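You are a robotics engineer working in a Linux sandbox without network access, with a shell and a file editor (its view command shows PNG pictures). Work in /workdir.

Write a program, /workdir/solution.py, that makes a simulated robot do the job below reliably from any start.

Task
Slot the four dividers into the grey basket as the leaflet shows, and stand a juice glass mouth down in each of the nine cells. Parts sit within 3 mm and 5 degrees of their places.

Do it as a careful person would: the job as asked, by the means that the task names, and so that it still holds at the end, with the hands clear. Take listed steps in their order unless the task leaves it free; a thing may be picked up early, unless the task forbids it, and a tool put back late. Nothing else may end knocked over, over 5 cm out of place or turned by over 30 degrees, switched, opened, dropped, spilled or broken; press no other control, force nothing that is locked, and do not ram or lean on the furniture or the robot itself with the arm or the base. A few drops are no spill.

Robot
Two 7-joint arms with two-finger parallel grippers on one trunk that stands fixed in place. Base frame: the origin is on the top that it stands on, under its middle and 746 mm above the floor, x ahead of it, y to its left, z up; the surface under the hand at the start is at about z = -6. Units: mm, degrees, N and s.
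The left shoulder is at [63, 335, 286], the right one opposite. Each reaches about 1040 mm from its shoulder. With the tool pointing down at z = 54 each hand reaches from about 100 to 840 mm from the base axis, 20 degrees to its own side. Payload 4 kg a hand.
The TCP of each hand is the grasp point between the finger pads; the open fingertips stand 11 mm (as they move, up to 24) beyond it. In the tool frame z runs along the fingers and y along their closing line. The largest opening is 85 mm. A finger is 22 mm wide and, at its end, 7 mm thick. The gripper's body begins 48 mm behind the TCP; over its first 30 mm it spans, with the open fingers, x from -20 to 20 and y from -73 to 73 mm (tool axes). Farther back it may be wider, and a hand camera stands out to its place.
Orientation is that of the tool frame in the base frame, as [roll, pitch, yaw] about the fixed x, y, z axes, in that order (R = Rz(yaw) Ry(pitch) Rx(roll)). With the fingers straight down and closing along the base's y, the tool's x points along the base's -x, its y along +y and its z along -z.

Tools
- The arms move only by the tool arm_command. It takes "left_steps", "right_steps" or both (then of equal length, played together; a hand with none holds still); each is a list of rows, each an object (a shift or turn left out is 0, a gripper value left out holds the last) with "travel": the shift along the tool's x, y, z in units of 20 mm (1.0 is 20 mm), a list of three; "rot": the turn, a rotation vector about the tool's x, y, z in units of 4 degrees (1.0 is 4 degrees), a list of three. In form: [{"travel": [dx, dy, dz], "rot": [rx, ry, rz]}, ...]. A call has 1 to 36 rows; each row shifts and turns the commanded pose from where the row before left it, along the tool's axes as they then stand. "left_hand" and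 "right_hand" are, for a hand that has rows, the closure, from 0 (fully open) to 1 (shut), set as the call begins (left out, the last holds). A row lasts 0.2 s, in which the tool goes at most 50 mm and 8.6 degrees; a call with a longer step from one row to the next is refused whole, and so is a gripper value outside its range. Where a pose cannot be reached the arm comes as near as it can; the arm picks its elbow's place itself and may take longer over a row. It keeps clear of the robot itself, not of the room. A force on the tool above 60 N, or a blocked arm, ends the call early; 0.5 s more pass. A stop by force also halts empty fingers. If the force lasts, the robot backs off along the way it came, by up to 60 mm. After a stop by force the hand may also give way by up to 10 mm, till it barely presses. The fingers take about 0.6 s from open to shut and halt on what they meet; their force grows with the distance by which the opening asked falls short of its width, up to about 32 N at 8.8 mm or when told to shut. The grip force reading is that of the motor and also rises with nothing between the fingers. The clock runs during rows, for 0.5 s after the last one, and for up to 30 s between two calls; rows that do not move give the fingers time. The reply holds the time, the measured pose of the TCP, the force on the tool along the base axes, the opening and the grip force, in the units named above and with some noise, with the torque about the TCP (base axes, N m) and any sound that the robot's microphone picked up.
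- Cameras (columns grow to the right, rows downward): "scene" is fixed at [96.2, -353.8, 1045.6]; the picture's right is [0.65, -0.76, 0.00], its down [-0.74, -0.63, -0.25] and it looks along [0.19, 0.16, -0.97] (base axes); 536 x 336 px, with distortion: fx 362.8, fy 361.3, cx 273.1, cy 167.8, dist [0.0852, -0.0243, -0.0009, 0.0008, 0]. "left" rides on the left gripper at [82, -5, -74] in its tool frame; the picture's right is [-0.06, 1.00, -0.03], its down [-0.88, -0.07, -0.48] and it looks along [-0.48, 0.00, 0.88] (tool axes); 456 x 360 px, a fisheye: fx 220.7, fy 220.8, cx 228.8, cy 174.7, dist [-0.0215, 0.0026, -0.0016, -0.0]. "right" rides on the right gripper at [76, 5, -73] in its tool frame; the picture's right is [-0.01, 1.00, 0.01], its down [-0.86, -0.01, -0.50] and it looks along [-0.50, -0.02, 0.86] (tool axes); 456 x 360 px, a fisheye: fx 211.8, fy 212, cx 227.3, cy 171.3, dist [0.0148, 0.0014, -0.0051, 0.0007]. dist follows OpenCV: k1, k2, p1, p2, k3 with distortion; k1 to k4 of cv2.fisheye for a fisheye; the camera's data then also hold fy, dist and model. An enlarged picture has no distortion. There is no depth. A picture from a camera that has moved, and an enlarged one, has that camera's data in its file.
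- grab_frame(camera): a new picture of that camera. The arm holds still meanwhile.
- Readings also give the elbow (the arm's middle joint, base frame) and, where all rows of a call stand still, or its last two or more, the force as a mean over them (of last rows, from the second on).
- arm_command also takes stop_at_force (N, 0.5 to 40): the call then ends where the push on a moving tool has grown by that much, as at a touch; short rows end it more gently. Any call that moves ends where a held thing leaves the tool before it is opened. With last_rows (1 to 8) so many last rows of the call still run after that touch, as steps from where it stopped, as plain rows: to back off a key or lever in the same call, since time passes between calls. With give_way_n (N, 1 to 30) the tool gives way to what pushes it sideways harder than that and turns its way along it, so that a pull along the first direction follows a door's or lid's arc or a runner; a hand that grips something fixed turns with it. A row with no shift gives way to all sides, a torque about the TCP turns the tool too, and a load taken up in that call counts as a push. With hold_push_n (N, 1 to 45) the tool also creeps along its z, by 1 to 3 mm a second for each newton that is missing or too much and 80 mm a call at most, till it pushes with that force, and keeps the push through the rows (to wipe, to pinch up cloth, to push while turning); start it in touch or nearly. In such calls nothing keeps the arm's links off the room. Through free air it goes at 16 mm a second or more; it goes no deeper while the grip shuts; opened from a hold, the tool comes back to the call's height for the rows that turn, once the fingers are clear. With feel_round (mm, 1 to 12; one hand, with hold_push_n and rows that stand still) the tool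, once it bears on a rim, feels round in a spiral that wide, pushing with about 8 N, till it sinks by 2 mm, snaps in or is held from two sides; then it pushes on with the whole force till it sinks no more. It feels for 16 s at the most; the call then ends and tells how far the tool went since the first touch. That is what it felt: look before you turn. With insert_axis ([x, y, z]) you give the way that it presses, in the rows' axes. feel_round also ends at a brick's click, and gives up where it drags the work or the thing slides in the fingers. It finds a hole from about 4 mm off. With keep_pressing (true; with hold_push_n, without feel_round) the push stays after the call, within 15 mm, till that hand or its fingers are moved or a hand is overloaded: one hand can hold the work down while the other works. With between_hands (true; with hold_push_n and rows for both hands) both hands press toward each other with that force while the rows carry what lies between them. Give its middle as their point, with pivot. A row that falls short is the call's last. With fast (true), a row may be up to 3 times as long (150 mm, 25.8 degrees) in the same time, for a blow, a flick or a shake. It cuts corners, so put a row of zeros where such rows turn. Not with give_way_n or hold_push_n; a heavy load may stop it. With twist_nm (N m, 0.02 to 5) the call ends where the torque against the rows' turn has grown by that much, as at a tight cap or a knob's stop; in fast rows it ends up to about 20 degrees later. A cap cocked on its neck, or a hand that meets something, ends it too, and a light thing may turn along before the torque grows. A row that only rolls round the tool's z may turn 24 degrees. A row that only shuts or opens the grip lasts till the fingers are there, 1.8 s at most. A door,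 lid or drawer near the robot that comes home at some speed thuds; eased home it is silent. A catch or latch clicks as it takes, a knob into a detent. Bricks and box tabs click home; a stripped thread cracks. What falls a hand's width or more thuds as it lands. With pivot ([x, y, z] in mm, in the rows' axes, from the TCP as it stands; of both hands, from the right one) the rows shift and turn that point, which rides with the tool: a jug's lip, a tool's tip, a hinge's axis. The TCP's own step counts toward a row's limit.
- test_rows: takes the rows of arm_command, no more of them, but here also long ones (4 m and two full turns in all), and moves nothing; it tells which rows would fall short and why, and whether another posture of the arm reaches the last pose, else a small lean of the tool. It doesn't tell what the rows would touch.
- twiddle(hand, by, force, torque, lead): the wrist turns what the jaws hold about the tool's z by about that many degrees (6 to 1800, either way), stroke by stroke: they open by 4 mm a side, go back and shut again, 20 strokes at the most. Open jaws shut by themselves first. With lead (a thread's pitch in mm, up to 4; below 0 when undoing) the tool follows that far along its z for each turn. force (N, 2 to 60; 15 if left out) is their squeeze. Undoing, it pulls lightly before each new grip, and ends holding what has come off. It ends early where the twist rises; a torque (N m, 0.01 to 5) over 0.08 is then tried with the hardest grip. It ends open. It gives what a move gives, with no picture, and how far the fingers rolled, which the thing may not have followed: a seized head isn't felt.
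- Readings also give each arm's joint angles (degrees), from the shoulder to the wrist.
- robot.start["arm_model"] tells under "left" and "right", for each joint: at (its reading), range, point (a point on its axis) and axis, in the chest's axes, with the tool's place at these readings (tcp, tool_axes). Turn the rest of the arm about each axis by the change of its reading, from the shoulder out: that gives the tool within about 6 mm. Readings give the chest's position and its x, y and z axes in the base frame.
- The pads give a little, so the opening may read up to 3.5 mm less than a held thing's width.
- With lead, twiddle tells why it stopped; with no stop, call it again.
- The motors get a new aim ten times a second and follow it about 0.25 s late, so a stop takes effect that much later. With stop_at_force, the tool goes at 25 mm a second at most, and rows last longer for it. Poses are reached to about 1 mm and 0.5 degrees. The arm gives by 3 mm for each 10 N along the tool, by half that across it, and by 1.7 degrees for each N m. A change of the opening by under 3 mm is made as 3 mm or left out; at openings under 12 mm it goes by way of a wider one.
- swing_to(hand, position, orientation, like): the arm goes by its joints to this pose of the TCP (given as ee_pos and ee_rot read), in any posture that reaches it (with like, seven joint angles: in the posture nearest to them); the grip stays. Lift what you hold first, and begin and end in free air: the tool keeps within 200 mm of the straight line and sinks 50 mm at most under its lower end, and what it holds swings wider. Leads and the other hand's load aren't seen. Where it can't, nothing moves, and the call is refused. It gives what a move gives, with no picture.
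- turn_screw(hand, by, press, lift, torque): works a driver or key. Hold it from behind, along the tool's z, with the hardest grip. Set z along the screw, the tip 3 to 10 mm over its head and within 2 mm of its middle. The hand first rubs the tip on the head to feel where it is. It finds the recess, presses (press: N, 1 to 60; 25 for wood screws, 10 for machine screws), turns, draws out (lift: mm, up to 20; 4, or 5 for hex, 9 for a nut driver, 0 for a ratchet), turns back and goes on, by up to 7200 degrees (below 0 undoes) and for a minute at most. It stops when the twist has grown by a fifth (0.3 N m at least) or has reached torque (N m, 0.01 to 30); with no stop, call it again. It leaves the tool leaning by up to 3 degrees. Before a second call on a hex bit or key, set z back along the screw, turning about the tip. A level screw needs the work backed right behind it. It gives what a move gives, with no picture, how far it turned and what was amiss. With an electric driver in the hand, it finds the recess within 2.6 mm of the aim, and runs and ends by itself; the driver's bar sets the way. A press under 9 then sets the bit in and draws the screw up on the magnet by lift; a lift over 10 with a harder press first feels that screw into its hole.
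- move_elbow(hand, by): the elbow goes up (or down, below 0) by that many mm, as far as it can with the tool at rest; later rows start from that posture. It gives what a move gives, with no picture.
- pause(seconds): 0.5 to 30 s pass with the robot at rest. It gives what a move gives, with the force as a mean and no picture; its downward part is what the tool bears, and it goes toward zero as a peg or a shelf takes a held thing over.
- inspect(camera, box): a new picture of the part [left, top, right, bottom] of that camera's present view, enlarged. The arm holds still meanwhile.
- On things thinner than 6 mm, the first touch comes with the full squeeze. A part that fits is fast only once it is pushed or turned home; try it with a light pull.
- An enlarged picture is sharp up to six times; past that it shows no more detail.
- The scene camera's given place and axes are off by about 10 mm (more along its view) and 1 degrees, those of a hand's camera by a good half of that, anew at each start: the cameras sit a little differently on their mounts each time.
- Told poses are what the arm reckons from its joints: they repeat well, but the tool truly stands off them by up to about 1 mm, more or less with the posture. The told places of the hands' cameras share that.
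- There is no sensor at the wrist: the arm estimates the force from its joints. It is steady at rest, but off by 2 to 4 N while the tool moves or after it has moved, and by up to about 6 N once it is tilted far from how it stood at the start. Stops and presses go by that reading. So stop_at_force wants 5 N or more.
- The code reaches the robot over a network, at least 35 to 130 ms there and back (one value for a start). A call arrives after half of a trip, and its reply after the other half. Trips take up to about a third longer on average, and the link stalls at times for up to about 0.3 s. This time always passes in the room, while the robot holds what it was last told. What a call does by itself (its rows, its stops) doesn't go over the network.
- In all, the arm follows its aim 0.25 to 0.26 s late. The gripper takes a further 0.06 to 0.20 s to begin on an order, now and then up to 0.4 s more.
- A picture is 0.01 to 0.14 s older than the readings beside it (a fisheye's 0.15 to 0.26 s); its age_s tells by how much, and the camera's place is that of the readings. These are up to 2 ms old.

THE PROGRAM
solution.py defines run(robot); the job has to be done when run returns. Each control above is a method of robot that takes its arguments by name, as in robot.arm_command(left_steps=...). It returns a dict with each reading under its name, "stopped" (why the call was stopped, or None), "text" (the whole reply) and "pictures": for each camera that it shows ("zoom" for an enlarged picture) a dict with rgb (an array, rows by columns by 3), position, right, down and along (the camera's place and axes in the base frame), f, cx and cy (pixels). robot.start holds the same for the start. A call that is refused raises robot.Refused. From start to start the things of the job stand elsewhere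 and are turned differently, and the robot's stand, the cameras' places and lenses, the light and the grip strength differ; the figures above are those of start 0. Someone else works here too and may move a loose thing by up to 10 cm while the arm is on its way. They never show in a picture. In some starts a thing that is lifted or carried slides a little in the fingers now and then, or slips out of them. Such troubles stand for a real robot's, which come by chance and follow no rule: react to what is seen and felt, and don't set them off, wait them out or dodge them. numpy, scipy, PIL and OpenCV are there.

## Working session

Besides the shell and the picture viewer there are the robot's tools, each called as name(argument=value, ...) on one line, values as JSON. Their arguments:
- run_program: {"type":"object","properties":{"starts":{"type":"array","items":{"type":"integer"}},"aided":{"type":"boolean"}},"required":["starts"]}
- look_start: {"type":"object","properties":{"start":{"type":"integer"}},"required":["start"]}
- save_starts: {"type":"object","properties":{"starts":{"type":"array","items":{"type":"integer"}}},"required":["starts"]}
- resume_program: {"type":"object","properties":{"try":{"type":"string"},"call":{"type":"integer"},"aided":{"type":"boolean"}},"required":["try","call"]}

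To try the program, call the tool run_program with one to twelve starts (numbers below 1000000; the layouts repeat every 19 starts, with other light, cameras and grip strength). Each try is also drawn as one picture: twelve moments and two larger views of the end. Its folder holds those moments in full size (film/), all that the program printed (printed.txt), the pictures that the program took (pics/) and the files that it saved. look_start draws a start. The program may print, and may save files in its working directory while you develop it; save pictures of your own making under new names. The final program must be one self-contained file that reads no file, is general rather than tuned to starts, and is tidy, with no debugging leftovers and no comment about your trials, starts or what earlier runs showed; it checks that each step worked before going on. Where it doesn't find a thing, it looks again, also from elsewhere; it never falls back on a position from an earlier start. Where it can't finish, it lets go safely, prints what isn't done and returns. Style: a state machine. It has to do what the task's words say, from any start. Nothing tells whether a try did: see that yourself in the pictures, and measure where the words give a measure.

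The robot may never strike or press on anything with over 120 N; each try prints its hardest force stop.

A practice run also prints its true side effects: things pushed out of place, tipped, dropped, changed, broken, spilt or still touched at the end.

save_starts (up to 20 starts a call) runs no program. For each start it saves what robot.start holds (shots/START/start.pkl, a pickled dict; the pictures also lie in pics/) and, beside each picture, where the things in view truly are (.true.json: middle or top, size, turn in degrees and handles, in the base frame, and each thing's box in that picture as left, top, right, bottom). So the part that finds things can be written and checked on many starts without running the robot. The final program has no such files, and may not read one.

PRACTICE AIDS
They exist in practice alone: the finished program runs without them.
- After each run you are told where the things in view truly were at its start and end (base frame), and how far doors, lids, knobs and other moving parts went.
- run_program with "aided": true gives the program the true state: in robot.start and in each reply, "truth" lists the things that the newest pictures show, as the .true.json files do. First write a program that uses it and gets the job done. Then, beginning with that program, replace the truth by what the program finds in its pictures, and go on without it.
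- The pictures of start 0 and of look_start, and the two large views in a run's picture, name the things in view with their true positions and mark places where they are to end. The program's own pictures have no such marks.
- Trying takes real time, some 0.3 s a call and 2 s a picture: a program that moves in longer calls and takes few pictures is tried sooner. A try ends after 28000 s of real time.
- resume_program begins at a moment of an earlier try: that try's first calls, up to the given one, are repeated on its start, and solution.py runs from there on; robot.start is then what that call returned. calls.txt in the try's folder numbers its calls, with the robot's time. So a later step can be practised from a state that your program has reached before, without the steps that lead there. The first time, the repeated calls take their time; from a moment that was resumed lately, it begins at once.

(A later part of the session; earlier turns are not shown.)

```bash
cd /workdir && head -c 6000 runs/032_start94/calls.txt
```

```text
1 4.6 s swing_to
2 7.8 s swing_to
3 11.8 s swing_to
4 13.7 s swing_to
5 42.7 s swing_to
6 43.5 s arm_command
7 43.6 s grab_frame
8 47.1 s swing_to
9 49.0 s swing_to
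10 52.0 s swing_to
11 53.6 s swing_to
12 54.4 s arm_command
13 54.5 s grab_frame
14 60.5 s swing_to
15 65.9 s swing_to
16 70.4 s swing_to
17 72.6 s swing_to
18 75.6 s swing_to
19 77.9 s swing_to
20 78.7 s arm_command
21 78.8 s grab_frame
22 79.0 s inspect
23 84.2 s swing_to
24 87.8 s swing_to
25 88.6 s arm_command
26 88.7 s grab_frame
27 88.9 s inspect
28 93.1 s swing_to
29 97.9 s swing_to
30 98.7 s arm_command
31 98.8 s grab_frame
32 99.0 s inspect
33 103.3 s swing_to
34 104.1 s arm_command
35 104.1 s grab_frame
36 104.4 s inspect
37 110.6 s swing_to
38 111.4 s arm_command
39 111.4 s grab_frame
40 111.7 s inspect
41 119.4 s swing_to
42 122.4 s swing_to
43 134.9 s swing_to
44 137.9 s swing_to
45 140.0 s swing_to
46 141.5 s swing_to
47 146.0 s swing_to
48 147.7 s swing_to
49 152.7 s swing_to
50 154.3 s swing_to
51 159.2 s swing_to
52 160.8 s swing_to
53 163.8 s swing_to
54 168.1 s swing_to
55 170.7 s swing_to
56 174.6 s swing_to
57 178.1 s swing_to
58 183.8 s swing_to
59 194.5 s swing_to
60 212.9 s swing_to
61 216.7 s swing_to
62 229.7 s swing_to
63 254.1 s swing_to
64 257.2 s swing_to
65 258.0 s arm_command
66 258.1 s grab_frame
67 258.3 s inspect
68 262.6 s swing_to
69 272.0 s swing_to
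70 273.5 s swing_to
71 281.8 s swing_to
72 282.8 s swing_to
73 292.5 s swing_to
74 294.7 s swing_to
75 298.6 s swing_to
76 305.3 s swing_to
77 328.6 s swing_to
78 334.8 s swing_to
79 356.1 s swing_to
80 357.5 s swing_to
81 361.2 s swing_to
82 367.8 s swing_to
83 369.2 s swing_to
84 381.4 s swing_to
85 438.7 s swing_to
86 446.8 s swing_to
87 468.7 s swing_to
88 475.4 s swing_to
89 495.9 s swing_to
90 497.3 s swing_to
91 555.5 s swing_to
92 698.1 s swing_to
93 725.4 s swing_to
94 732.6 s swing_to
95 733.8 s swing_to
96 738.5 s swing_to
97 743.2 s swing_to
98 744.0 s arm_command
99 744.1 s grab_frame
100 744.3 s inspect
101 749.1 s swing_to
102 756.2 s swing_to
103 756.9 s arm_command
104 757.0 s grab_frame
105 757.2 s inspect
106 787.4 s swing_to
107 788.1 s arm_command
108 788.2 s grab_frame
109 788.4 s inspect
110 788.6 s inspect
111 788.9 s inspect
112 789.2 s inspect
113 791.7 s swing_to
114 792.5 s arm_command
115 792.5 s grab_frame
116 792.8 s inspect
117 793.0 s inspect
118 793.2 s inspect
119 793.5 s inspect
120 823.2 s swing_to
121 829.7 s swing_to
122 833.3 s swing_to
123 836.5 s swing_to
124 837.2 s arm_command
125 837.3 s grab_frame
126 837.5 s inspect
127 837.8 s inspect
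128 838.0 s inspect
129 838.2 s inspect
130 841.8 s swing_to
131 842.6 s arm_command
132 842.6 s grab_frame
133 842.9 s inspect
134 843.1 s inspect
135 843.4 s inspect
136 843.6 s inspect
137 872.4 s swing_to
138 874.8 s swing_to
139 874.8 s test_rows
140 876.0 s arm_command
141 876.8 s arm_command
142 876.9 s grab_frame
143 877.0 s inspect
144 877.2 s inspect
145 879.1 s arm_command
146 879.9 s arm_command
147 880.0 s grab_frame
148 882.1 s arm_command
149 883.4 s arm_command
150 884.9 s arm_command
151 886.5 s arm_command
152 891.9 s swing_to
153 893.6 s swing_to
154 894.8 s arm_command
155 895.5 s arm_command
156 895.6 s grab_frame
157 895.8 s inspect
158 896.1 s inspect
159 897.3 s arm_command
160 905.1 s arm_command
161 907.7 s arm_command
162 912.4 s arm_command
163 913.6 s arm_command
164 915.4 s arm_command
165 917.0 s arm_command
166 917.8 s arm_command
167 917.9 s grab_frame
168 918.1 s inspect
169 918.3 s inspect
170 918.5 s inspect
171 920.3 s arm_command
172 923.3 s swing_to
173 923.4 s test_rows
174 924.4 s arm_command
175 925.2 s arm_command
176 925.3 s grab_frame
177 925.5 s inspect
178 925.6 s inspect
179 927.2 s arm_command
180 928.0 s arm_command
181 928.1 s grab_frame
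182 930.2 s arm_command
183 931.5 s arm_command
184 933.0 s arm_command
185 934.5 s arm_command
186 937.6 s swing_to
187 938.9 s arm_command
188 939.7 s arm_command
189 939.7 s grab_frame
190 939.9 s inspect
191 940.2 s inspect
192 941.5 s arm_command
193 949.3 s arm_command
194 951.9 s arm_command
195 955.9 s arm_command
196 957.2 s arm_command
197 959.2 s arm_command
198 961.0 s arm_command
199 961.8 s arm_command
200 961.9 s grab_frame
201 962.1 s inspect
202 962.3 s inspect
203 962.5 s inspect
204 965.3 s swing_to
205 966.1 s arm_command
206 966.2 s grab_frame
207 966.4 s inspect
208 968.4 s swing_to
209 969.2 s arm_command
210 969.3 s grab_frame
211 969.5 s inspect
212 976.6 s swing_to
213 980.6 s swing_to
214 980.6 s test_rows
215 982.0 s arm_command
216 982.8 s arm_command
217 982.8 s grab_frame
218 983.1 s inspect
219 983.3 s inspect
220 985.1 s arm_command
221 986.0 s arm_command
222 986.0 s grab_frame
223 988.2 s arm_command
224 989.5 s arm_command
225 990.9 s arm_command
226 992.7 s arm_command
227 997.3 s swing_to
228 1000.0 s swing_to
229 1001.2 s arm_command
230 1002.0 s arm_command
231 1002.0 s grab_frame
232 1002.3 s inspect
233 1002.5 s inspect
234 1004.0 s arm_command
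235 1011.8 s arm_command
236 1014.4 s arm_command
237 1022.2 s arm_command
238 1024.2 s arm_command
239 1027.0 s arm_command
240 1028.4 s arm_command
241 1030.0 s arm_command
242 1031.5 s arm_command
243 1032.3 s arm_command
244 1032.4 s grab_frame
245 1032.6 s inspect
246 1032.8 s inspect
247 1033.0 s inspect
248 1034.9 s arm_command
249 1038.9 s swing_to
250 1039.0 s test_rows
251 1040.2 s arm_command
252 1040.9 s arm_command
253 1041.0 s grab_frame
254 1041.2 s inspect
255 1041.3 s inspect
256 1042.9 s arm_command
257 1043.6 s arm_command
258 1043.7 s grab_frame
259 1045.8 s arm_command
260 1047.2 s arm_command
261 1048.6 s arm_command
262 1050.2 s arm_command
263 1053.3 s swing_to
264 1054.5 s arm_command
265 1055.3 s arm_command
266 1055.4 s grab_frame
267 1055.6 s inspect
268 1055.8 s inspect
269 1057.2 s arm_command
270 1065.0 s arm_command
271 1067.6 s arm_command
272 1075.3 s arm_command
273 1077.3 s arm_command
274 1080.1 s arm_command
275 1081.5 s arm_command
276 1083.3 s arm_command
277 10
```

View /workdir/runs/032_start94/film.png

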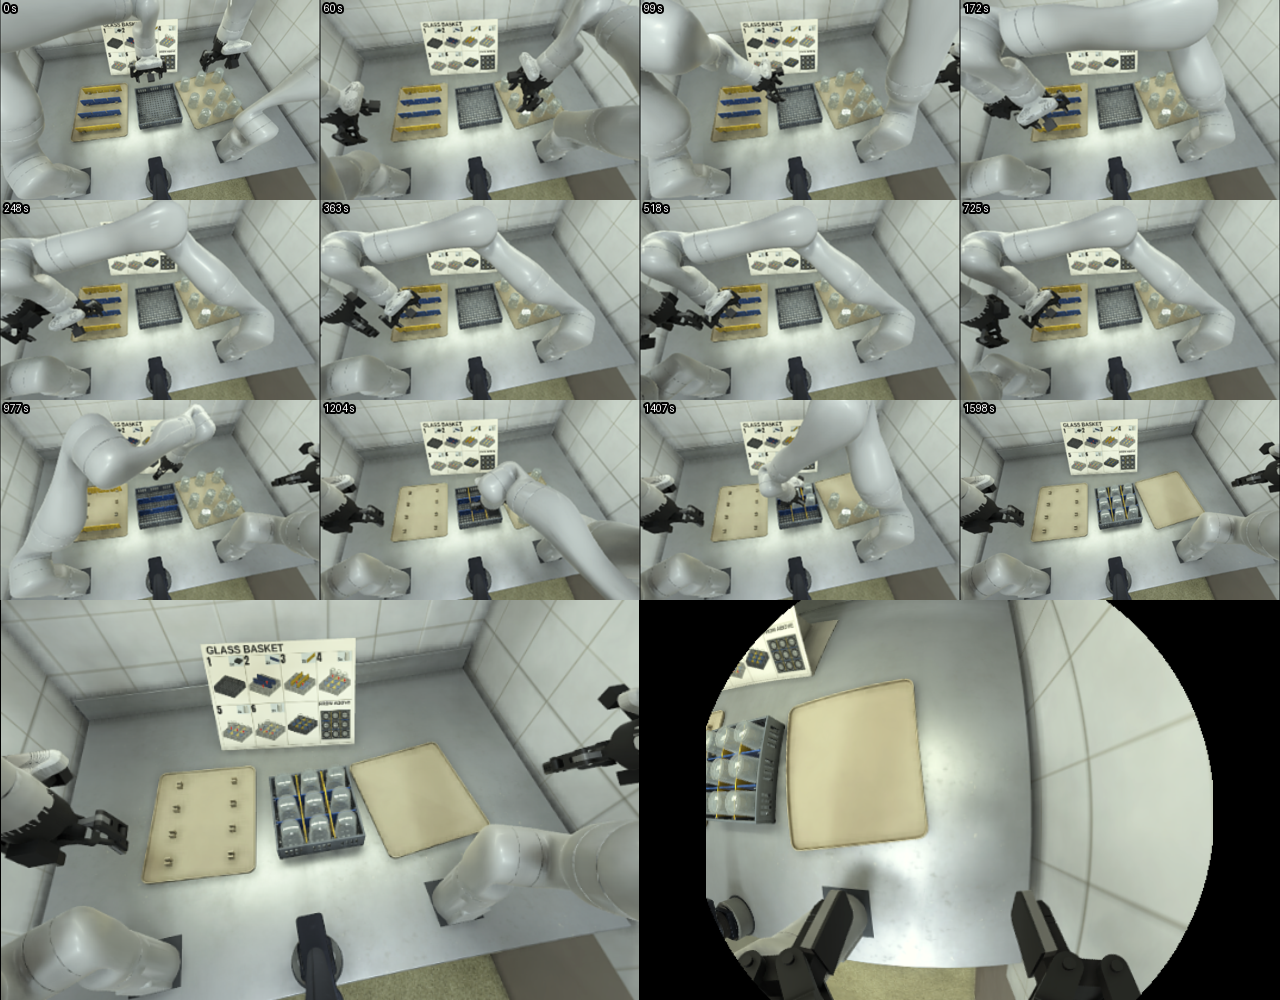

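View /tmp/ends.png

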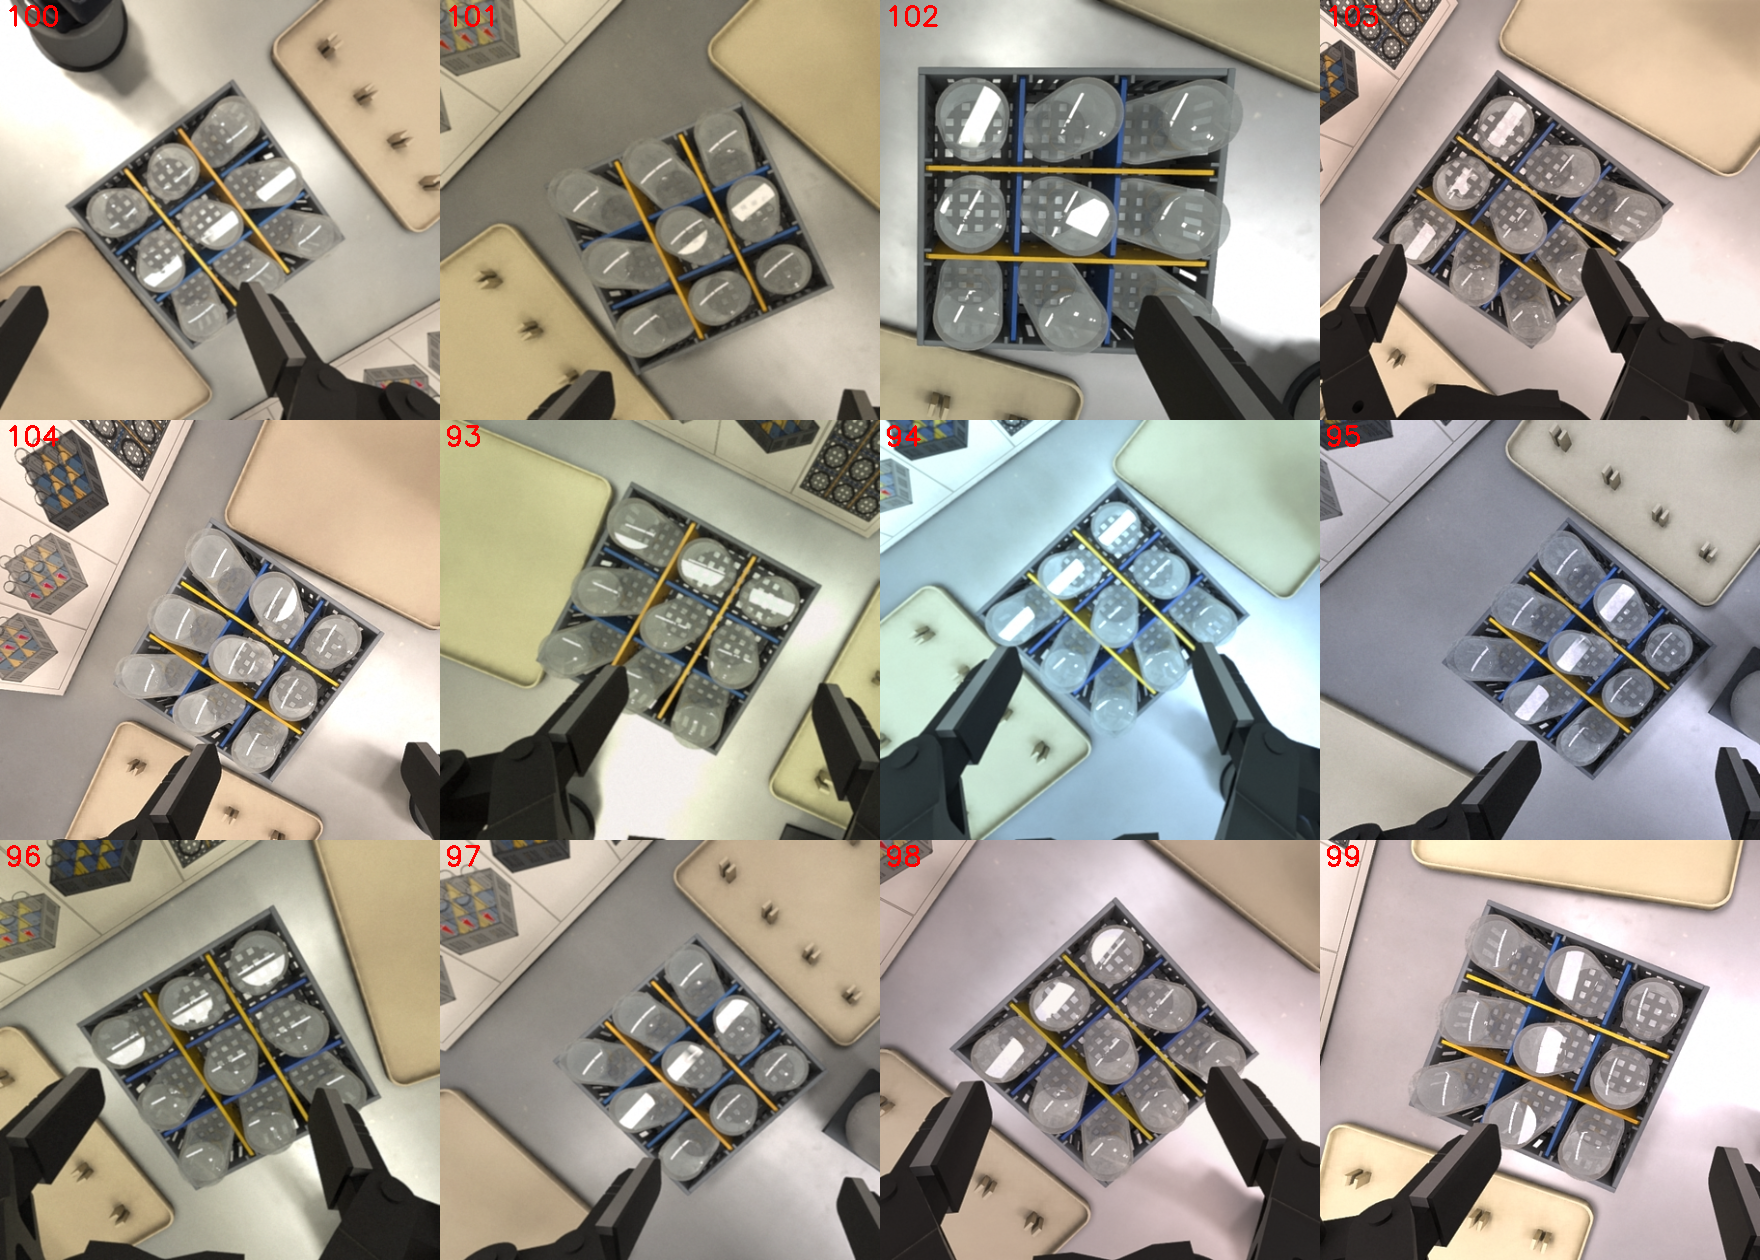

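```bash
cd /workdir && ls && ls parts dev 2>/dev/null; cat mk.sh; tail -60 runs/032_start94/calls.txt; ls runs/032_start94/pics | grep png | sort -n | tr '\n' ' '
```

```text
__pycache__
dev
m_left.png
m_right.png
m_scene.png
mk.sh
mont.py
parts
pics
runs
shots
solution.py
start0
summ.py
v.png
dev:
aided2.py
b1.py
b2.py
b3.py
b4.py
b5.py
b6.py
b7.py
blk.py
c1.py
c2.py
c3.py
chk.py
dbg.py
dbg2.py
drop.py
e1.py
e2.py
e3.py
e4.py
ed.py
f1.py
f2.py
fake.py
fg.py
fg2.py
fg3.py
fg4.py
fg5.py
fg6.py
fg7.py
fp.py
g1.py
g2.py
h1.py
i1.py
i2.py
k1.py
l1.py
meas.py
mkres.py
mv.py
n1.py
off.py
old
p1.py
pick.py
rp.py
seq.py
show.py
sl.py
slides.py
sm.py
st.py
st2.py
st3.py
t1.py
tip.py
tp.py
vlib.py
w1.py
xlib.py
z1.py

parts:
10_base.py
20_kin.py
30_arm.py
40_see.py
45_find.py
50_job.py
#!/bin/sh
cd /workdir; cat parts/[1-5]*.py > solution.py; [ "$1" = final ] || cat dev/dbg2.py >> solution.py; python3 -m py_compile solution.py; wc -l solution.py
560 1506.4 s arm_command
561 1506.4 s grab_frame
562 1508.5 s arm_command
563 1510.4 s arm_command
564 1511.8 s arm_command
565 1513.4 s arm_command
566 1517.8 s swing_to
567 1521.8 s swing_to
568 1523.0 s arm_command
569 1523.8 s arm_command
570 1523.8 s grab_frame
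571 1524.0 s inspect
572 1524.2 s inspect
573 1525.8 s arm_command
574 1533.2 s arm_command
575 1534.4 s arm_command
576 1536.1 s arm_command
577 1537.5 s arm_command
578 1538.3 s arm_command
579 1538.4 s grab_frame
580 1538.5 s inspect
581 1538.7 s inspect
582 1544.4 s swing_to
583 1544.5 s test_rows
584 1545.7 s arm_command
585 1546.5 s arm_command
586 1546.5 s grab_frame
587 1546.7 s inspect
588 1547.8 s arm_command
589 1548.6 s arm_command
590 1548.6 s grab_frame
591 1550.7 s arm_command
592 1552.4 s arm_command
593 1553.8 s arm_command
594 1555.4 s arm_command
595 1560.1 s swing_to
596 1561.0 s arm_command
597 1561.8 s arm_command
598 1561.9 s grab_frame
599 1562.1 s inspect
600 1562.3 s inspect
601 1563.9 s arm_command
602 1571.5 s arm_command
603 1572.7 s arm_command
604 1574.2 s arm_command
605 1575.6 s arm_command
606 1576.4 s arm_command
607 1576.5 s grab_frame
608 1576.7 s inspect
609 1576.9 s inspect
610 1578.8 s swing_to
611 1579.6 s arm_command
612 1579.7 s grab_frame
613 1579.8 s inspect
614 1581.5 s swing_to
615 1582.4 s arm_command
616 1582.4 s grab_frame
617 1582.6 s inspect
618 1594.1 s swing_to
619 1598.4 s swing_to
000_left.png 000_right.png 000_scene.png 010_left.png 018_right.png 030_left.png 031_zoom.png 036_left.png 037_zoom.png 043_left.png 044_zoom.png 048_left.png 049_zoom.png 053_left.png 054_zoom.png 167_right.png 168_zoom.png 479_right.png 480_zoom.png 484_right.png 485_zoom.png 489_right.png 490_zoom.png 491_zoom.png 492_zoom.png 493_zoom.png 496_right.png 497_zoom.png 498_zoom.png 499_zoom.png 500_zoom.png 507_left.png 508_zoom.png 509_zoom.png 510_zoom.png 511_zoom.png 514_left.png 515_zoom.png 516_zoom.png 517_zoom.png 518_zoom.png 525_left.png 526_zoom.png 527_zoom.png 530_left.png 539_left.png 540_zoom.png 541_zoom.png 550_left.png 551_zoom.png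 552_zoom.png 553_zoom.png 560_left.png 561_zoom.png 562_zoom.png 565_left.png 573_left.png 574_zoom.png 575_zoom.png 584_left.png 585_zoom.png 586_zoom.png 587_zoom.png 590_left.png 591_zoom.png 594_left.png 595_zoom.png 602_left.png 603_zoom.png 604_zoom.png 607_left.png 616_left.png 617_zoom.png 618_zoom.png 630_left.png 631_zoom.png 632_zoom.png 633_zoom.png 639_left.png 640_zoom.png 641_zoom.png 644_left.png 652_left.png 653_zoom.png 654_zoom.png 666_left.png 667_zoom.png 668_zoom.png 669_zoom.png 673_left.png 674_zoom.png 677_left.png 678_zoom.png 683_left.png 684_zoom.png 687_left.png 695_left.png 696_zoom.png 697_zoom.png 712_right.png 713_zoom.png 714_zoom.png 715_zoom.png 716_zoom.png 720_right.png 721_zoom.png 722_zoom.png 723_zoom.png 724_zoom.png 728_right.png 729_zoom.png 733_right.png 734_zoom.png 741_right.png 742_zoom.png 745_right.png 753_right.png 754_zoom.png 755_zoom.png 762_right.png 763_zoom.png 764_zoom.png 769_right.png 770_zoom.png 773_right.png 781_right.png 782_zoom.png 783_zoom.png 791_right.png 792_zoom.png 793_zoom.png 798_right.png 799_zoom.png 802_right.png 810_right.png 811_zoom.png 812_zoom.png 819_right.png 820_zoom.png 821_zoom.png 826_right.png 827_zoom.png 830_right.png 839_right.png 840_zoom.png 841_zoom.png 848_right.png 849_zoom.png 850_zoom.png 861_right.png 862_zoom.png 865_right.png 874_right.png 875_zoom.png 876_zoom.png 884_right.png 885_zoom.png 886_zoom.png 891_right.png 892_zoom.png 895_right.png 903_right.png 904_zoom.png 905_zoom.png 912_right.png 913_zoom.png 914_zoom.png 920_right.png 921_zoom.png 924_right.png 933_right.png 934_zoom.png 935_zoom.png 943_right.png 944_zoom.png 945_zoom.png 950_right.png 951_zoom.png 954_right.png 963_right.png 964_zoom.png 965_zoom.png 972_right.png 973_zoom.png 974_zoom.png 979_right.png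 980_zoom.png 983_right.png 992_right.png 993_zoom.png 994_zoom.png 1001_right.png 1002_zoom.png 1003_zoom.png 1006_right.png 1007_zoom.png 1010_right.png 1011_zoom.png 
```

```bash
cd /workdir && cat parts/10_base.py parts/20_kin.py parts/30_arm.py
```

```text
"""Slot four dividers into the glass basket and stand a glass mouth down in each of its nine cells.

The hand cameras find each thing by fitting its outline to their pictures. `Job` is the state machine:

    WITHDRAW > SURVEY > CALIBRATE > CHOOSE > APPROACH > CONFIRM > GRASP > CARRY > ALIGN > INSERT > VERIFY > CHOOSE ...

CHOOSE also leads to SEARCH, to INSPECT and at last to RETIRE. A step that does not work leads to RECOVER.
A glass that has fallen over goes from CARRY to STAND, and is then taken afresh.

Lengths are in mm, angles in degrees, places in the robot's base frame.
"""
import functools
import heapq
import itertools
from abc import ABC, abstractmethod
from dataclasses import dataclass, replace
from enum import Enum, auto

import cv2
import numpy as np
from scipy import ndimage
from scipy.optimize import least_squares
from scipy.spatial.transform import Rotation

UP = np.array([0.0, 0.0, 1.0])


class Trouble(Exception):
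    """A step did not work."""


def wrap(angle, period=360.0):
    return (angle + period / 2) % period - period / 2


def heading(yaw):
    return np.array([np.cos(np.radians(yaw)), np.sin(np.radians(yaw)), 0.0])


def length(vectors):
    return np.linalg.norm(vectors, axis=-1)


def unit(vectors):
    return vectors / np.maximum(length(vectors), 1e-9)[..., None]


def turn(axis, angle):
    """Rotation matrices about one unit axis, for one angle or an array of angles."""
    cross = np.cross(np.eye(3), axis)
    angle = np.radians(np.asarray(angle, float))[..., None, None]
    return np.eye(3) + np.sin(angle) * cross + (1 - np.cos(angle)) * (cross @ cross)


@dataclass(frozen=True)
class Pose:
    """A frame: its origin, and its axes as columns."""
    p: np.ndarray
    R: np.ndarray

    def __matmul__(self, other):
        if isinstance(other, Pose):
            return Pose(self @ other.p, self.R @ other.R)
        return np.asarray(other, float) @ self.R.T + self.p

    def inverse(self):
        return Pose(-self.p @ self.R, self.R.T)

    def shifted(self, by):
        return Pose(self.p + by, self.R)

    def raised(self, by):
        return self.shifted(by * UP)

    def nudged(self, six):
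        """This frame shifted along, and turned about, its own axes."""
        return self @ Pose(np.asarray(six[:3], float), Rotation.from_rotvec(six[3:], degrees=True).as_matrix())

    def angle_to(self, other):
        return np.degrees(Rotation.from_matrix(self.R.T @ other.R).magnitude())

    @property
    def yaw(self):
        return np.degrees(np.arctan2(self.R[1, 0], self.R[0, 0]))


def level(place, yaw=0.0):
    return Pose(np.array(place, float), turn(UP, yaw))


def corners(pose, half, depth=0.0):
    """The corners of a square box that hangs from a frame."""
    return pose @ list(itertools.product((-half, half), (-half, half), (-depth, 0)))


def pointing_down(place, yaw, lean=0.0):
    """A tool pose with the camera on the side `yaw`; `lean` tips the wrist away from that side."""
    return Pose(np.array(place, float), Rotation.from_euler("xyz", [180, -lean, yaw], degrees=True).as_matrix())


# ---------------------------------------------------------------- kinematics

class Kinematics:
    """Forward and inverse kinematics of one arm, for many postures at once."""

    def __init__(self, start, side):
        model = start["arm_model"][side]
        chest = Pose(np.array(start["chest position"]), np.array(start["chest axes"]).T)
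        self.zero = np.array(model["at"])
        self.limits = np.array(model["range"])
        self.points = chest @ model["point"]
        self.axes = unit(np.array(model["axis"]) @ chest.R.T)
        self.tool = chest @ Pose(np.array(model["tcp"]), np.array(model["tool_axes"]).T)
        points, axes, tcp, tool_axes = (a[0] for a in self.forward(np.zeros((1, 7))))
        self.senses = np.sign(axes.sum(1))
        self.upright_tool = tool_axes
        self.shoulder = np.array([*points[0, :2], points[1, 2]])
        self.upper, self.fore, self.hand = np.diff([*points[[1, 3, 5], 2], tcp[2]])

    def forward(self, joints):
        """The joints' places and axes, the TCP and the tool's axes."""
        R = np.tile(np.eye(3), (len(joints), 1, 1))
        place = np.tile(self.points[0], (len(joints), 1))
        places, axes = [], []
        for k, link in enumerate(np.diff([*self.points, self.tool.p], axis=0)):
            places.append(place)
            axes.append(R @ self.axes[k])
            R = R @ turn(self.axes[k], joints[:, k] - self.zero[k])
            place = place + R @ link
        return np.stack(places, 1), np.stack(axes, 1), place, R @ self.tool.R

    def solve(self, joints, p, R, rounds=3):
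        """The postures nearest to `joints` that reach the poses (p, R), and which of them do."""
        for left in range(rounds, -1, -1):
            places, axes, tcp, tool_axes = self.forward(joints)
            miss = np.hstack([(p - tcp) / self.hand, np.cross(tool_axes, R, axis=-2).sum(-1) / 2])
            if not left:
                return joints, length(miss) < 0.01
            jacobian = np.concatenate([np.cross(axes, tcp[:, None] - places) / self.hand, axes], 2)
            normal = jacobian.transpose(0, 2, 1) @ jacobian + 1e-3 * np.eye(6)
            joints = joints + np.degrees(jacobian @ np.linalg.solve(normal, miss[..., None]))[..., 0]

    def postures(self, p, R, swivel, flipped):
        """Postures for the poses (p, R), and which of them reach.

        The elbow is swung by `swivel` from its highest place; `flipped` turns the shoulder the other way round.
        """
        reach = p - self.hand * R[:, :, 2] - self.shoulder
        span, along = length(reach)[:, None], unit(reach)
        ahead = np.minimum((self.upper ** 2 - self.fore ** 2 + span ** 2) / (2 * span), self.upper - 1)
        high = unit(UP - along * along[:, 2:])
        swivel = np.radians(swivel)[:, None]
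        out = high * np.cos(swivel) + np.cross(along, high) * np.sin(swivel)
        elbow = ahead * along + np.sqrt(self.upper ** 2 - ahead ** 2) * out
        upper, fore = unit(elbow), unit(reach - elbow)
        hinge = unit(np.cross(upper, fore))
        bend = np.degrees(np.arccos(np.clip((upper * fore).sum(1), -1, 1)))
        upper_axes = np.stack([np.cross(hinge, upper), hinge, upper], 2)
        wrist_axes = np.stack([np.cross(hinge, fore), hinge, fore], 1) @ R @ self.upright_tool.T
        joints = np.column_stack([*self.zyz(upper_axes), bend, *self.zyz(wrist_axes)]) * self.senses
        joints[flipped, :3] = joints[flipped, :3] * [1, -1, 1] + [180, 0, 180]
        joints, reached = self.solve(joints, p, R)
        return wrap(joints), reached

    @staticmethod
    def zyz(R):
        """The angles about z, y and z again that make up each rotation."""
        return np.degrees([np.arctan2(R[:, 1, 2], R[:, 0, 2]), np.arccos(np.clip(R[:, 2, 2], -1, 1)),
                           np.arctan2(R[:, 2, 1], -R[:, 2, 0])])

    def slack(self, joints):
        """How far each joint is from the nearer end of its range."""
        return np.minimum(joints - self.limits[:, 0], self.limits[:, 1] - joints)


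# ---------------------------------------------------------------- moving the arms

SIDE_ROOM = 545          # the arms keep within this of the middle of the work, sideways
LOW_ROOM = (335, 595)    # beyond this x they keep below this z, for the shelves
CLUTTER_TOP = 100        # nothing on the bench but the leaflet is higher
ARM_GAP = 30             # between the two arms
POST_RADIUS = 55         # of the mast and the shoulders' columns
SWIVELS = np.arange(-105, 106, 15)
LINK_RADII = (52, 52, 56, 72, 52, 46, 46, 56)   # of balls along the upper arm and the forearm
BODY_BALLS = np.array([  # that cover the hand and its camera: x, y, z, radius in the tool frame
    [0, 0, -255, 48], [0, 0, -205, 48], [0, 0, -155, 48], [0, 0, -105, 44], [50, 0, -160, 40], [80, 0, -80, 30]])
FINGER_BALLS = np.array([[0, 45, -60, 27], [0, -45, -60, 27], [0, 0, 5, 20]])
CAMERA_PLACE = np.array([80.0, 0.0, -74.0])
FINGER_WIDTH = 22
WIDE_OPEN = 85
NO_LOAD = np.zeros((0, 4))


def fingertip(opening):
    """How far the fingertips stand beyond the TCP."""
    return 24 - 13 * (max(opening, 0) / WIDE_OPEN) ** 2.3


def hand_shape(opening):
    """The body's balls, and points on the outside of the fingers and their knuckles as balls of no size."""
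    fingers = [[x, side * (opening / 2 + out), fingertip(opening) - back, 0] for side in (-1, 1)
               for x in (-FINGER_WIDTH / 2, 0, FINGER_WIDTH / 2)
               for out, back in ((0, 0), (7, 0), (9, 15), (11, 30), (25, 42), (40, 60))]
    return np.vstack([BODY_BALLS, fingers])


class Room:
    """The space that the arms allow themselves at a bench between walls and under shelves."""

    def __init__(self):
        self.middle = None

    def clearance(self, centres, radii, spare=(0, 0, 0)):
        """Per set of balls, the least gap to the walls, the shelves and the leaflet that leans behind the basket.

        With `spare`, the shelves and the walls are taken to be that much farther off along x, y and z.
        """
        x, y, z = np.moveaxis(centres, -1, 0)
        left, right, foot = 415, -415, 480
        if self.middle is not None:
            left, right = max(left, self.middle[1] + SIDE_ROOM), min(right, self.middle[1] - SIDE_ROOM)
            foot = max(foot, self.middle[0] + 140)
        walls = np.minimum(left - y, y - right) + spare[1]
        before, below = LOW_ROOM[0] + spare[0] - 0.12 * abs(y) - x, LOW_ROOM[1] + spare[2] - z
        shelf = np.where((before > 0) & (below > 0), np.hypot(before, below), np.maximum(before, below))
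        stand = np.maximum(0.81 * (foot - x) + 0.59 * z, z - 275)
        if self.middle is not None:
            stand = np.maximum(stand, abs(y - self.middle[1]) - 300)
        stand = np.where((z < CLUTTER_TOP) & (radii < 30), np.inf, stand)   # the fingers go wherever parts stand
        return (np.minimum.reduce([walls, shelf, stand, 770 - x, x + 260]) - radii).min(-1)


class Arm:
    """One arm: its readings, the pose that it was told to take, and safe ways of moving it."""

    def __init__(self, robot, side, room):
        self.robot, self.side, self.room = robot, side, room
        self.outward = 1 if side == "left" else -1
        self.kinematics = Kinematics(robot.start, side)
        self.other = None
        self.parked = False
        self.load = NO_LOAD                  # balls that cover what the hand holds
        self.refused = []                    # postures to which the robot found no way
        self.sore_spots = np.zeros((0, 3))   # places where the arm met the room
        self.read(robot.start)
        self.aim = self.pose

    def read(self, reply):
        def own(name):
            return np.array(reply[f"{self.side}_{name}"], float)

        self.pose = Pose(own("ee_pos"), Rotation.from_euler("xyz", own("ee_rot"), degrees=True).as_matrix())
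        self.joints, self.width = own("joint angles"), float(own("grip_width"))

    # Judging postures.

    def balls(self, joints, load=NO_LOAD):
        """Balls that cover the arm in each posture: centres, radii, and the TCP."""
        places, _, tcp, tool_axes = self.kinematics.forward(joints)
        shoulder, elbow, wrist = places[:, 1], places[:, 3], places[:, 5]
        links = [shoulder + (elbow - shoulder) * t for t in (0.4, 0.6, 0.8, 1.0)]
        links += [elbow + (wrist - elbow) * t for t in (0.25, 0.5, 0.75, 1.0)]
        hand = np.vstack([BODY_BALLS, FINGER_BALLS, load])
        centres = np.concatenate([np.stack(links, 1), tcp[:, None] + hand[:, :3] @ tool_axes.transpose(0, 2, 1)], 1)
        return centres, np.array([*LINK_RADII, *hand[:, 3]]), tcp

    def clearances(self, joints, load=NO_LOAD):
        """Per posture: the gaps to the room and to the robot's stand, the lowest point, and the TCP."""
        centres, radii, tcp = self.balls(joints, load)
        undersides = centres[..., 2] - radii
        room = np.minimum(self.room.clearance(centres, radii), undersides[:, :len(LINK_RADII)].min(1) - CLUTTER_TOP)
        for spot in self.sore_spots:
            room = np.minimum(room, (length(centres - spot) - radii).min(1))
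        gaps = [length(centres[..., :2]) - POST_RADIUS]
        for arm in (self, self.other):
            offset = centres - arm.kinematics.shoulder
            gaps.append(np.hypot(length(offset[..., :2]), np.maximum(offset[..., 2], 0)) - POST_RADIUS)
        return room, (np.minimum.reduce(gaps) - radii).min(1), undersides.min(1), tcp

    def elbow_room(self, joints, other_joints, load=NO_LOAD):
        """Per posture: the gap to the other arm in any of its postures."""
        centres, radii, _ = self.balls(joints, load)
        others, other_radii, _ = self.other.balls(np.atleast_2d(other_joints), self.other.load)
        return np.min([(length(centres[:, :, None] - other) - other_radii).min(2) - radii for other in others], (0, 2))

    def strain(self, joints):
        """How awkward each posture is; infinite where it is not allowed."""
        room, itself, _, _ = self.clearances(joints)
        slack = self.kinematics.slack(joints)
        cost = (np.maximum(40 - room, 0) + np.maximum(25 - itself, 0) + 1.5 * np.maximum(18 - slack, 0).sum(1)
                + np.maximum(25 - abs(joints[:, 5]), 0) + np.maximum(45 - joints[:, 3], 0))
        return np.where((room > 0) & (itself > 0) & (slack.min(1) > 3), cost, np.inf)

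    def options(self, poses, height=None):
        """Postures from which each pose is reached by sinking straight down from `height`.

        Gives the strains [pose, choice] and the postures [pose, choice, joint] at that height.
        """
        swivels, flips = (a.ravel() for a in np.broadcast_arrays(SWIVELS, [[[False], [True]]] * len(poses)))
        p = np.repeat([pose.p for pose in poses], 2 * len(SWIVELS), 0)
        R = np.repeat([pose.R for pose in poses], 2 * len(SWIVELS), 0)
        rise = 0 * p if height is None else (height - p[:, 2:]) * UP
        top, reached = self.kinematics.postures(p + rise, R, swivels, flips)
        costs = np.where(reached, self.strain(top), np.inf)
        kept = np.isfinite(costs)
        lower = top[kept]
        for share in () if height is None else (0.5, 0.0):
            lower, reached = self.kinematics.solve(lower, (p + share * rise)[kept], R[kept])
            costs[kept] = np.maximum(costs[kept], np.where(reached, self.strain(lower), np.inf))
        return (costs + 0.05 * abs(swivels)).reshape(len(poses), -1), top.reshape(len(poses), -1, 7)

    @staticmethod
    def effort(a, b):
        """The cost of going between two postures, on the scale of `strain`."""
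        return 0.1 * abs(a - b).max(-1) + 0.02 * abs(a - b).sum(-1)

    # Long moves, by the joints.

    def free_ways(self, starts, ends):
        """Which straight ways in joint space are no tighter than their ends, or else free."""
        starts, ends = np.broadcast_arrays(np.atleast_2d(starts), np.atleast_2d(ends))
        if len(starts) > 100:
            return np.hstack([self.free_ways(starts[k:k + 100], ends[k:k + 100]) for k in range(0, len(starts), 100)])
        share = np.linspace(0, 1, 21)[None, :, None]
        joints = starts[:, None] * (1 - share) + ends[:, None] * share
        joints = joints.reshape(-1, 7)
        measures = self.elbow_room(joints, self.other.joints, self.load), *self.clearances(joints, self.load)
        *gaps, tcp = (a.reshape(len(starts), 21, *a.shape[1:]) for a in measures)
        free = np.ones(len(starts), bool)
        for gap, wanted in zip(gaps, (ARM_GAP, 10, 20, CLUTTER_TOP + 10)):
            free &= gap.min(1) >= np.minimum(wanted, gap[:, [0, -1]].min(1) - 2)
        for posture in self.refused:
            free &= abs(joints - posture)[:, :6].max(1).reshape(-1, 21)[:, 1:].min(1) > 8
        chord = unit(tcp[:, -1:] - tcp[:, :1])
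        bow = length(np.cross(tcp - tcp[:, :1], chord)).max(1)
        return free & (bow < 170) & (tcp[..., 2].min(1) > tcp[:, [0, -1], 2].min(1) - 40)

    def stopovers(self):
        """Easy postures all over the bench, high enough to carry things."""
        poses = [pointing_down([x, self.outward * y, z], yaw, lean)
                 for x, z in ((200, 290), (280, 215), (420, 205)) for y in (-240, -100, 40, 180, 320, 420, 520)
                 for yaw in range(0, 360, 45) for lean in (0, 25)]
        costs, postures = self.options(poses)
        return postures[costs < 35]

    def route(self, goal):
        """The postures to pass on the way to `goal`, or None: a best-first search over the stopovers."""
        if self.free_ways(self.joints, goal)[0]:
            return []
        stops = self.stopovers()
        home, ahead = self.free_ways(stops, goal), self.effort(stops, goal)
        unseen = np.arange(len(stops))
        frontier = [(0.0, 0.0, [])]
        for _ in range(200 if home.any() else 0):
            if not frontier or not len(unseen):
                break
            _, spent, path = heapq.heappop(frontier)
            here = stops[path[-1]] if path else self.joints
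            steps = self.effort(stops, here) + 2
            near = unseen[np.argsort(steps[unseen] + 0.5 * ahead[unseen])[:80 if path else 500]]
            near = near[self.free_ways(here, stops[near])]
            if home[near].any():
                return self.shortened([*stops[path], stops[min(near[home[near]], key=(steps + ahead).item)]], goal)
            unseen = np.setdiff1d(unseen, near)
            for k in near:
                heapq.heappush(frontier, (0.3 * (spent + steps[k]) + ahead[k], spent + steps[k], [*path, k]))
        return None

    def shortened(self, stops, goal):
        """The stops without those that can be passed by."""
        kept, left = [self.joints], [*stops, goal]
        while left:
            farthest = max(np.flatnonzero(self.free_ways(kept[-1], np.array(left))), default=0)
            kept, left = [*kept, left[farthest]], left[farthest + 1:]
        return kept[1:-1]

    def swing(self, joints, pose=None, halvings=2):
        """Go straight to a posture, in shorter parts if need be; False if the robot refuses."""
        if pose is None:
            _, _, tcp, tool_axes = self.kinematics.forward(joints[None])
            pose = Pose(tcp[0], tool_axes[0])
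        before = self.joints
        try:
            reply = self.robot.swing_to(hand=self.side, position=pose.p.tolist(), like=joints.tolist(),
                                        orientation=Rotation.from_matrix(pose.R).as_euler("xyz", degrees=True).tolist())
        except self.robot.Refused:
            if halvings:
                return self.swing((before + joints) / 2, None, halvings - 1) and self.swing(joints, pose, halvings - 1)
            self.refused.append(joints)
            return False
        self.read(reply)
        self.aim = pose
        if reply["stopped"]:
            self.aim = self.pose
            self.note_bump(reply["stopped"], joints - before)
            raise Trouble(reply["stopped"])
        return True

    def follow_route(self, joints, pose=None):
        """Go to a posture, by another route if the robot refuses one; False if none is left."""
        self.refused = []
        for _ in range(4):
            stops = self.route(joints)
            if stops is None:
                break
            if all(self.swing(stop) for stop in stops) and self.swing(joints, pose):
                return True
        return False

    def withdraw(self):
        """Go to a stopover on the arm's own side, by the way that best keeps off walls and shelves at any distance."""
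        goals = self.stopovers()
        places, _, tcp, _ = self.kinematics.forward(goals)
        aside = (self.outward * places[:, 3, 1] > 200) & (self.outward * tcp[:, 1] > 0)
        apart = self.elbow_room(goals, self.other.joints) > 2 * ARM_GAP
        goals = goals[aside & apart & self.free_ways(self.joints, goals)]
        if not len(goals):
            return
        centres, radii, _ = self.balls(np.linspace(self.joints, goals, 41).reshape(-1, 7))
        exposure = 1
        for spare in itertools.product(range(0, 200, 40), (0, 400), (0, 25, 50, 75, 200)):
            gaps = self.room.clearance(centres, radii, spare).reshape(41, -1)
            exposure += (np.maximum(1 - (gaps - np.minimum(gaps[0], 0)) / 10, 0) ** 2).mean(0)
        for goal in goals[np.argsort(exposure * self.effort(goals, self.joints))[:3]]:
            if self.free_ways(self.joints, goal)[0] and self.swing(goal):
                break

    def note_bump(self, why, way):
        """Remember where a link met the room, so that later postures keep off that spot."""
        if "something outside" in why:
            centres, radii, _ = self.balls(np.array([self.joints, self.joints + way / max(abs(way).max(), 1)]))
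            balls = [3] if "upper arm" in why else [5, 7]
            spots = centres[0, balls] + unit(centres[1, balls] - centres[0, balls]) * radii[balls, None]
            self.sore_spots = np.vstack([self.sore_spots, spots])

    def travel(self, joints, pose):
        """Go to a pose in a given posture; False if there is no way."""
        lowered, _ = self.kinematics.solve(joints[None], pose.p[None] - 140 * UP, pose.R[None])
        self.other.park(joints, *lowered)
        if self.elbow_room(np.array([joints, *lowered]), self.other.joints).min() < ARM_GAP:
            return False
        self.parked = False
        return self.follow_route(joints, pose)

    def reach(self, poses, height=None, extra=0.0):
        """Go to the easiest of the poses, or to `height` over it, and give its index."""
        costs, postures = self.options(poses, height)
        costs = costs + np.reshape(extra, (-1, 1)) + self.effort(postures, self.joints)
        for _ in range(8):
            which = np.unravel_index(costs.argmin(), costs.shape)
            if np.isinf(costs[which]):
                break
            pose = poses[which[0]]
            if self.travel(postures[which], pose if height is None else pose.raised(height - pose.p[2])):
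                return which[0]
            costs[abs(postures - postures[which]).max(-1) < 25] = np.inf
        raise Trouble(f"the {self.side} arm finds no safe way to {np.round(poses[0].p)}")

    # Short moves, along straight lines.

    def rows(self, poses, step):
        """Rows that lead through the poses. Shifts count in tenths of a mm, and what is left over is carried on."""
        rows, here, place = [], self.aim, self.aim.p
        for pose in poses:
            spin = Rotation.from_matrix(here.R.T @ pose.R).as_rotvec(degrees=True)
            count = int(max(1, np.ceil(length(pose.p - here.p) / step), np.ceil(length(spin) / 6)))
            for k in range(count):
                axes = here.R @ Rotation.from_rotvec(spin * k / count, degrees=True).as_matrix()
                shift = np.round((here.p + (pose.p - here.p) * (k + 1) / count - place) @ axes, 1)
                rows.append({"travel": (shift / 20).tolist(), "rot": (spin / count / 4).tolist()})
                place = place + axes @ shift
            here = pose
        return rows

    def can_glide(self, *poses):
        return "fall short" not in self.robot.test_rows(**{f"{self.side}_steps": self.rows(poses, 40)})["text"]

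    def glide(self, *poses, step=25, rest=0, touch=None, opening=None):
        """Move through the poses. With `touch` (N) the move may end at a contact, and then gives True."""
        rows = self.rows(poses, step) + [{}] * rest
        settings = {} if touch is None else {"stop_at_force": touch}
        if opening is not None:
            settings[f"{self.side}_hand"] = float(np.clip(1 - opening / WIDE_OPEN, 0, 1))
        origin, before = self.aim, self.joints
        for first in range(0, len(rows), 36):
            reply = self.robot.arm_command(**{f"{self.side}_steps": rows[first:first + 36]}, **settings)
            self.read(reply)
            if reply["stopped"] and "as much as was asked" in reply["stopped"]:
                way = unit(poses[-1].p - origin.p)
                self.aim = Pose(origin.p + way * ((self.pose.p - origin.p) @ way), poses[-1].R)
                return True
            if reply["stopped"] or "out of reach" in reply["text"]:
                self.aim = self.pose
                self.note_bump(reply["stopped"] or "", self.joints - before)
                raise Trouble(reply["stopped"] or "a pose is out of reach")
        self.aim = poses[-1]
        return False

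    def grip(self, opening):
        self.glide(self.aim, rest=1, opening=opening)

    def rise(self, lowest=CLUTTER_TOP + 25, step=25):
        """Lift the hand straight up till it and its load clear the things on the bench."""
        missing = lowest - self.clearances(self.joints[None], self.load)[2][0]
        if missing > 3:
            self.glide(self.aim.raised(missing), step=step)

    def park(self, *other_goals):
        """Get out of the way of the other arm as it stands and in its goal postures, on the arm's own side."""
        busy = [self.other.joints, *other_goals]
        if self.parked and self.elbow_room(self.joints[None], busy)[0] > 2 * ARM_GAP:
            return
        self.rise()
        postures = self.stopovers()
        places, _, tcp, _ = self.kinematics.forward(postures)
        aside = self.outward * np.array([tcp[:, 1], places[:, 5, 1]])
        wanted = 330 + max(0, 0 if self.room.middle is None else self.outward * self.room.middle[1])
        costs = self.strain(postures) + self.effort(postures, self.joints) + 0.15 * tcp[:, 0]
        costs += 0.4 * np.maximum(wanted - aside, 0).sum(0) + 2 * np.maximum(100 - self.elbow_room(postures, busy), 0)
        self.parked = any(self.follow_route(goal) for goal in postures[np.argsort(costs)[:24:3]])
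```

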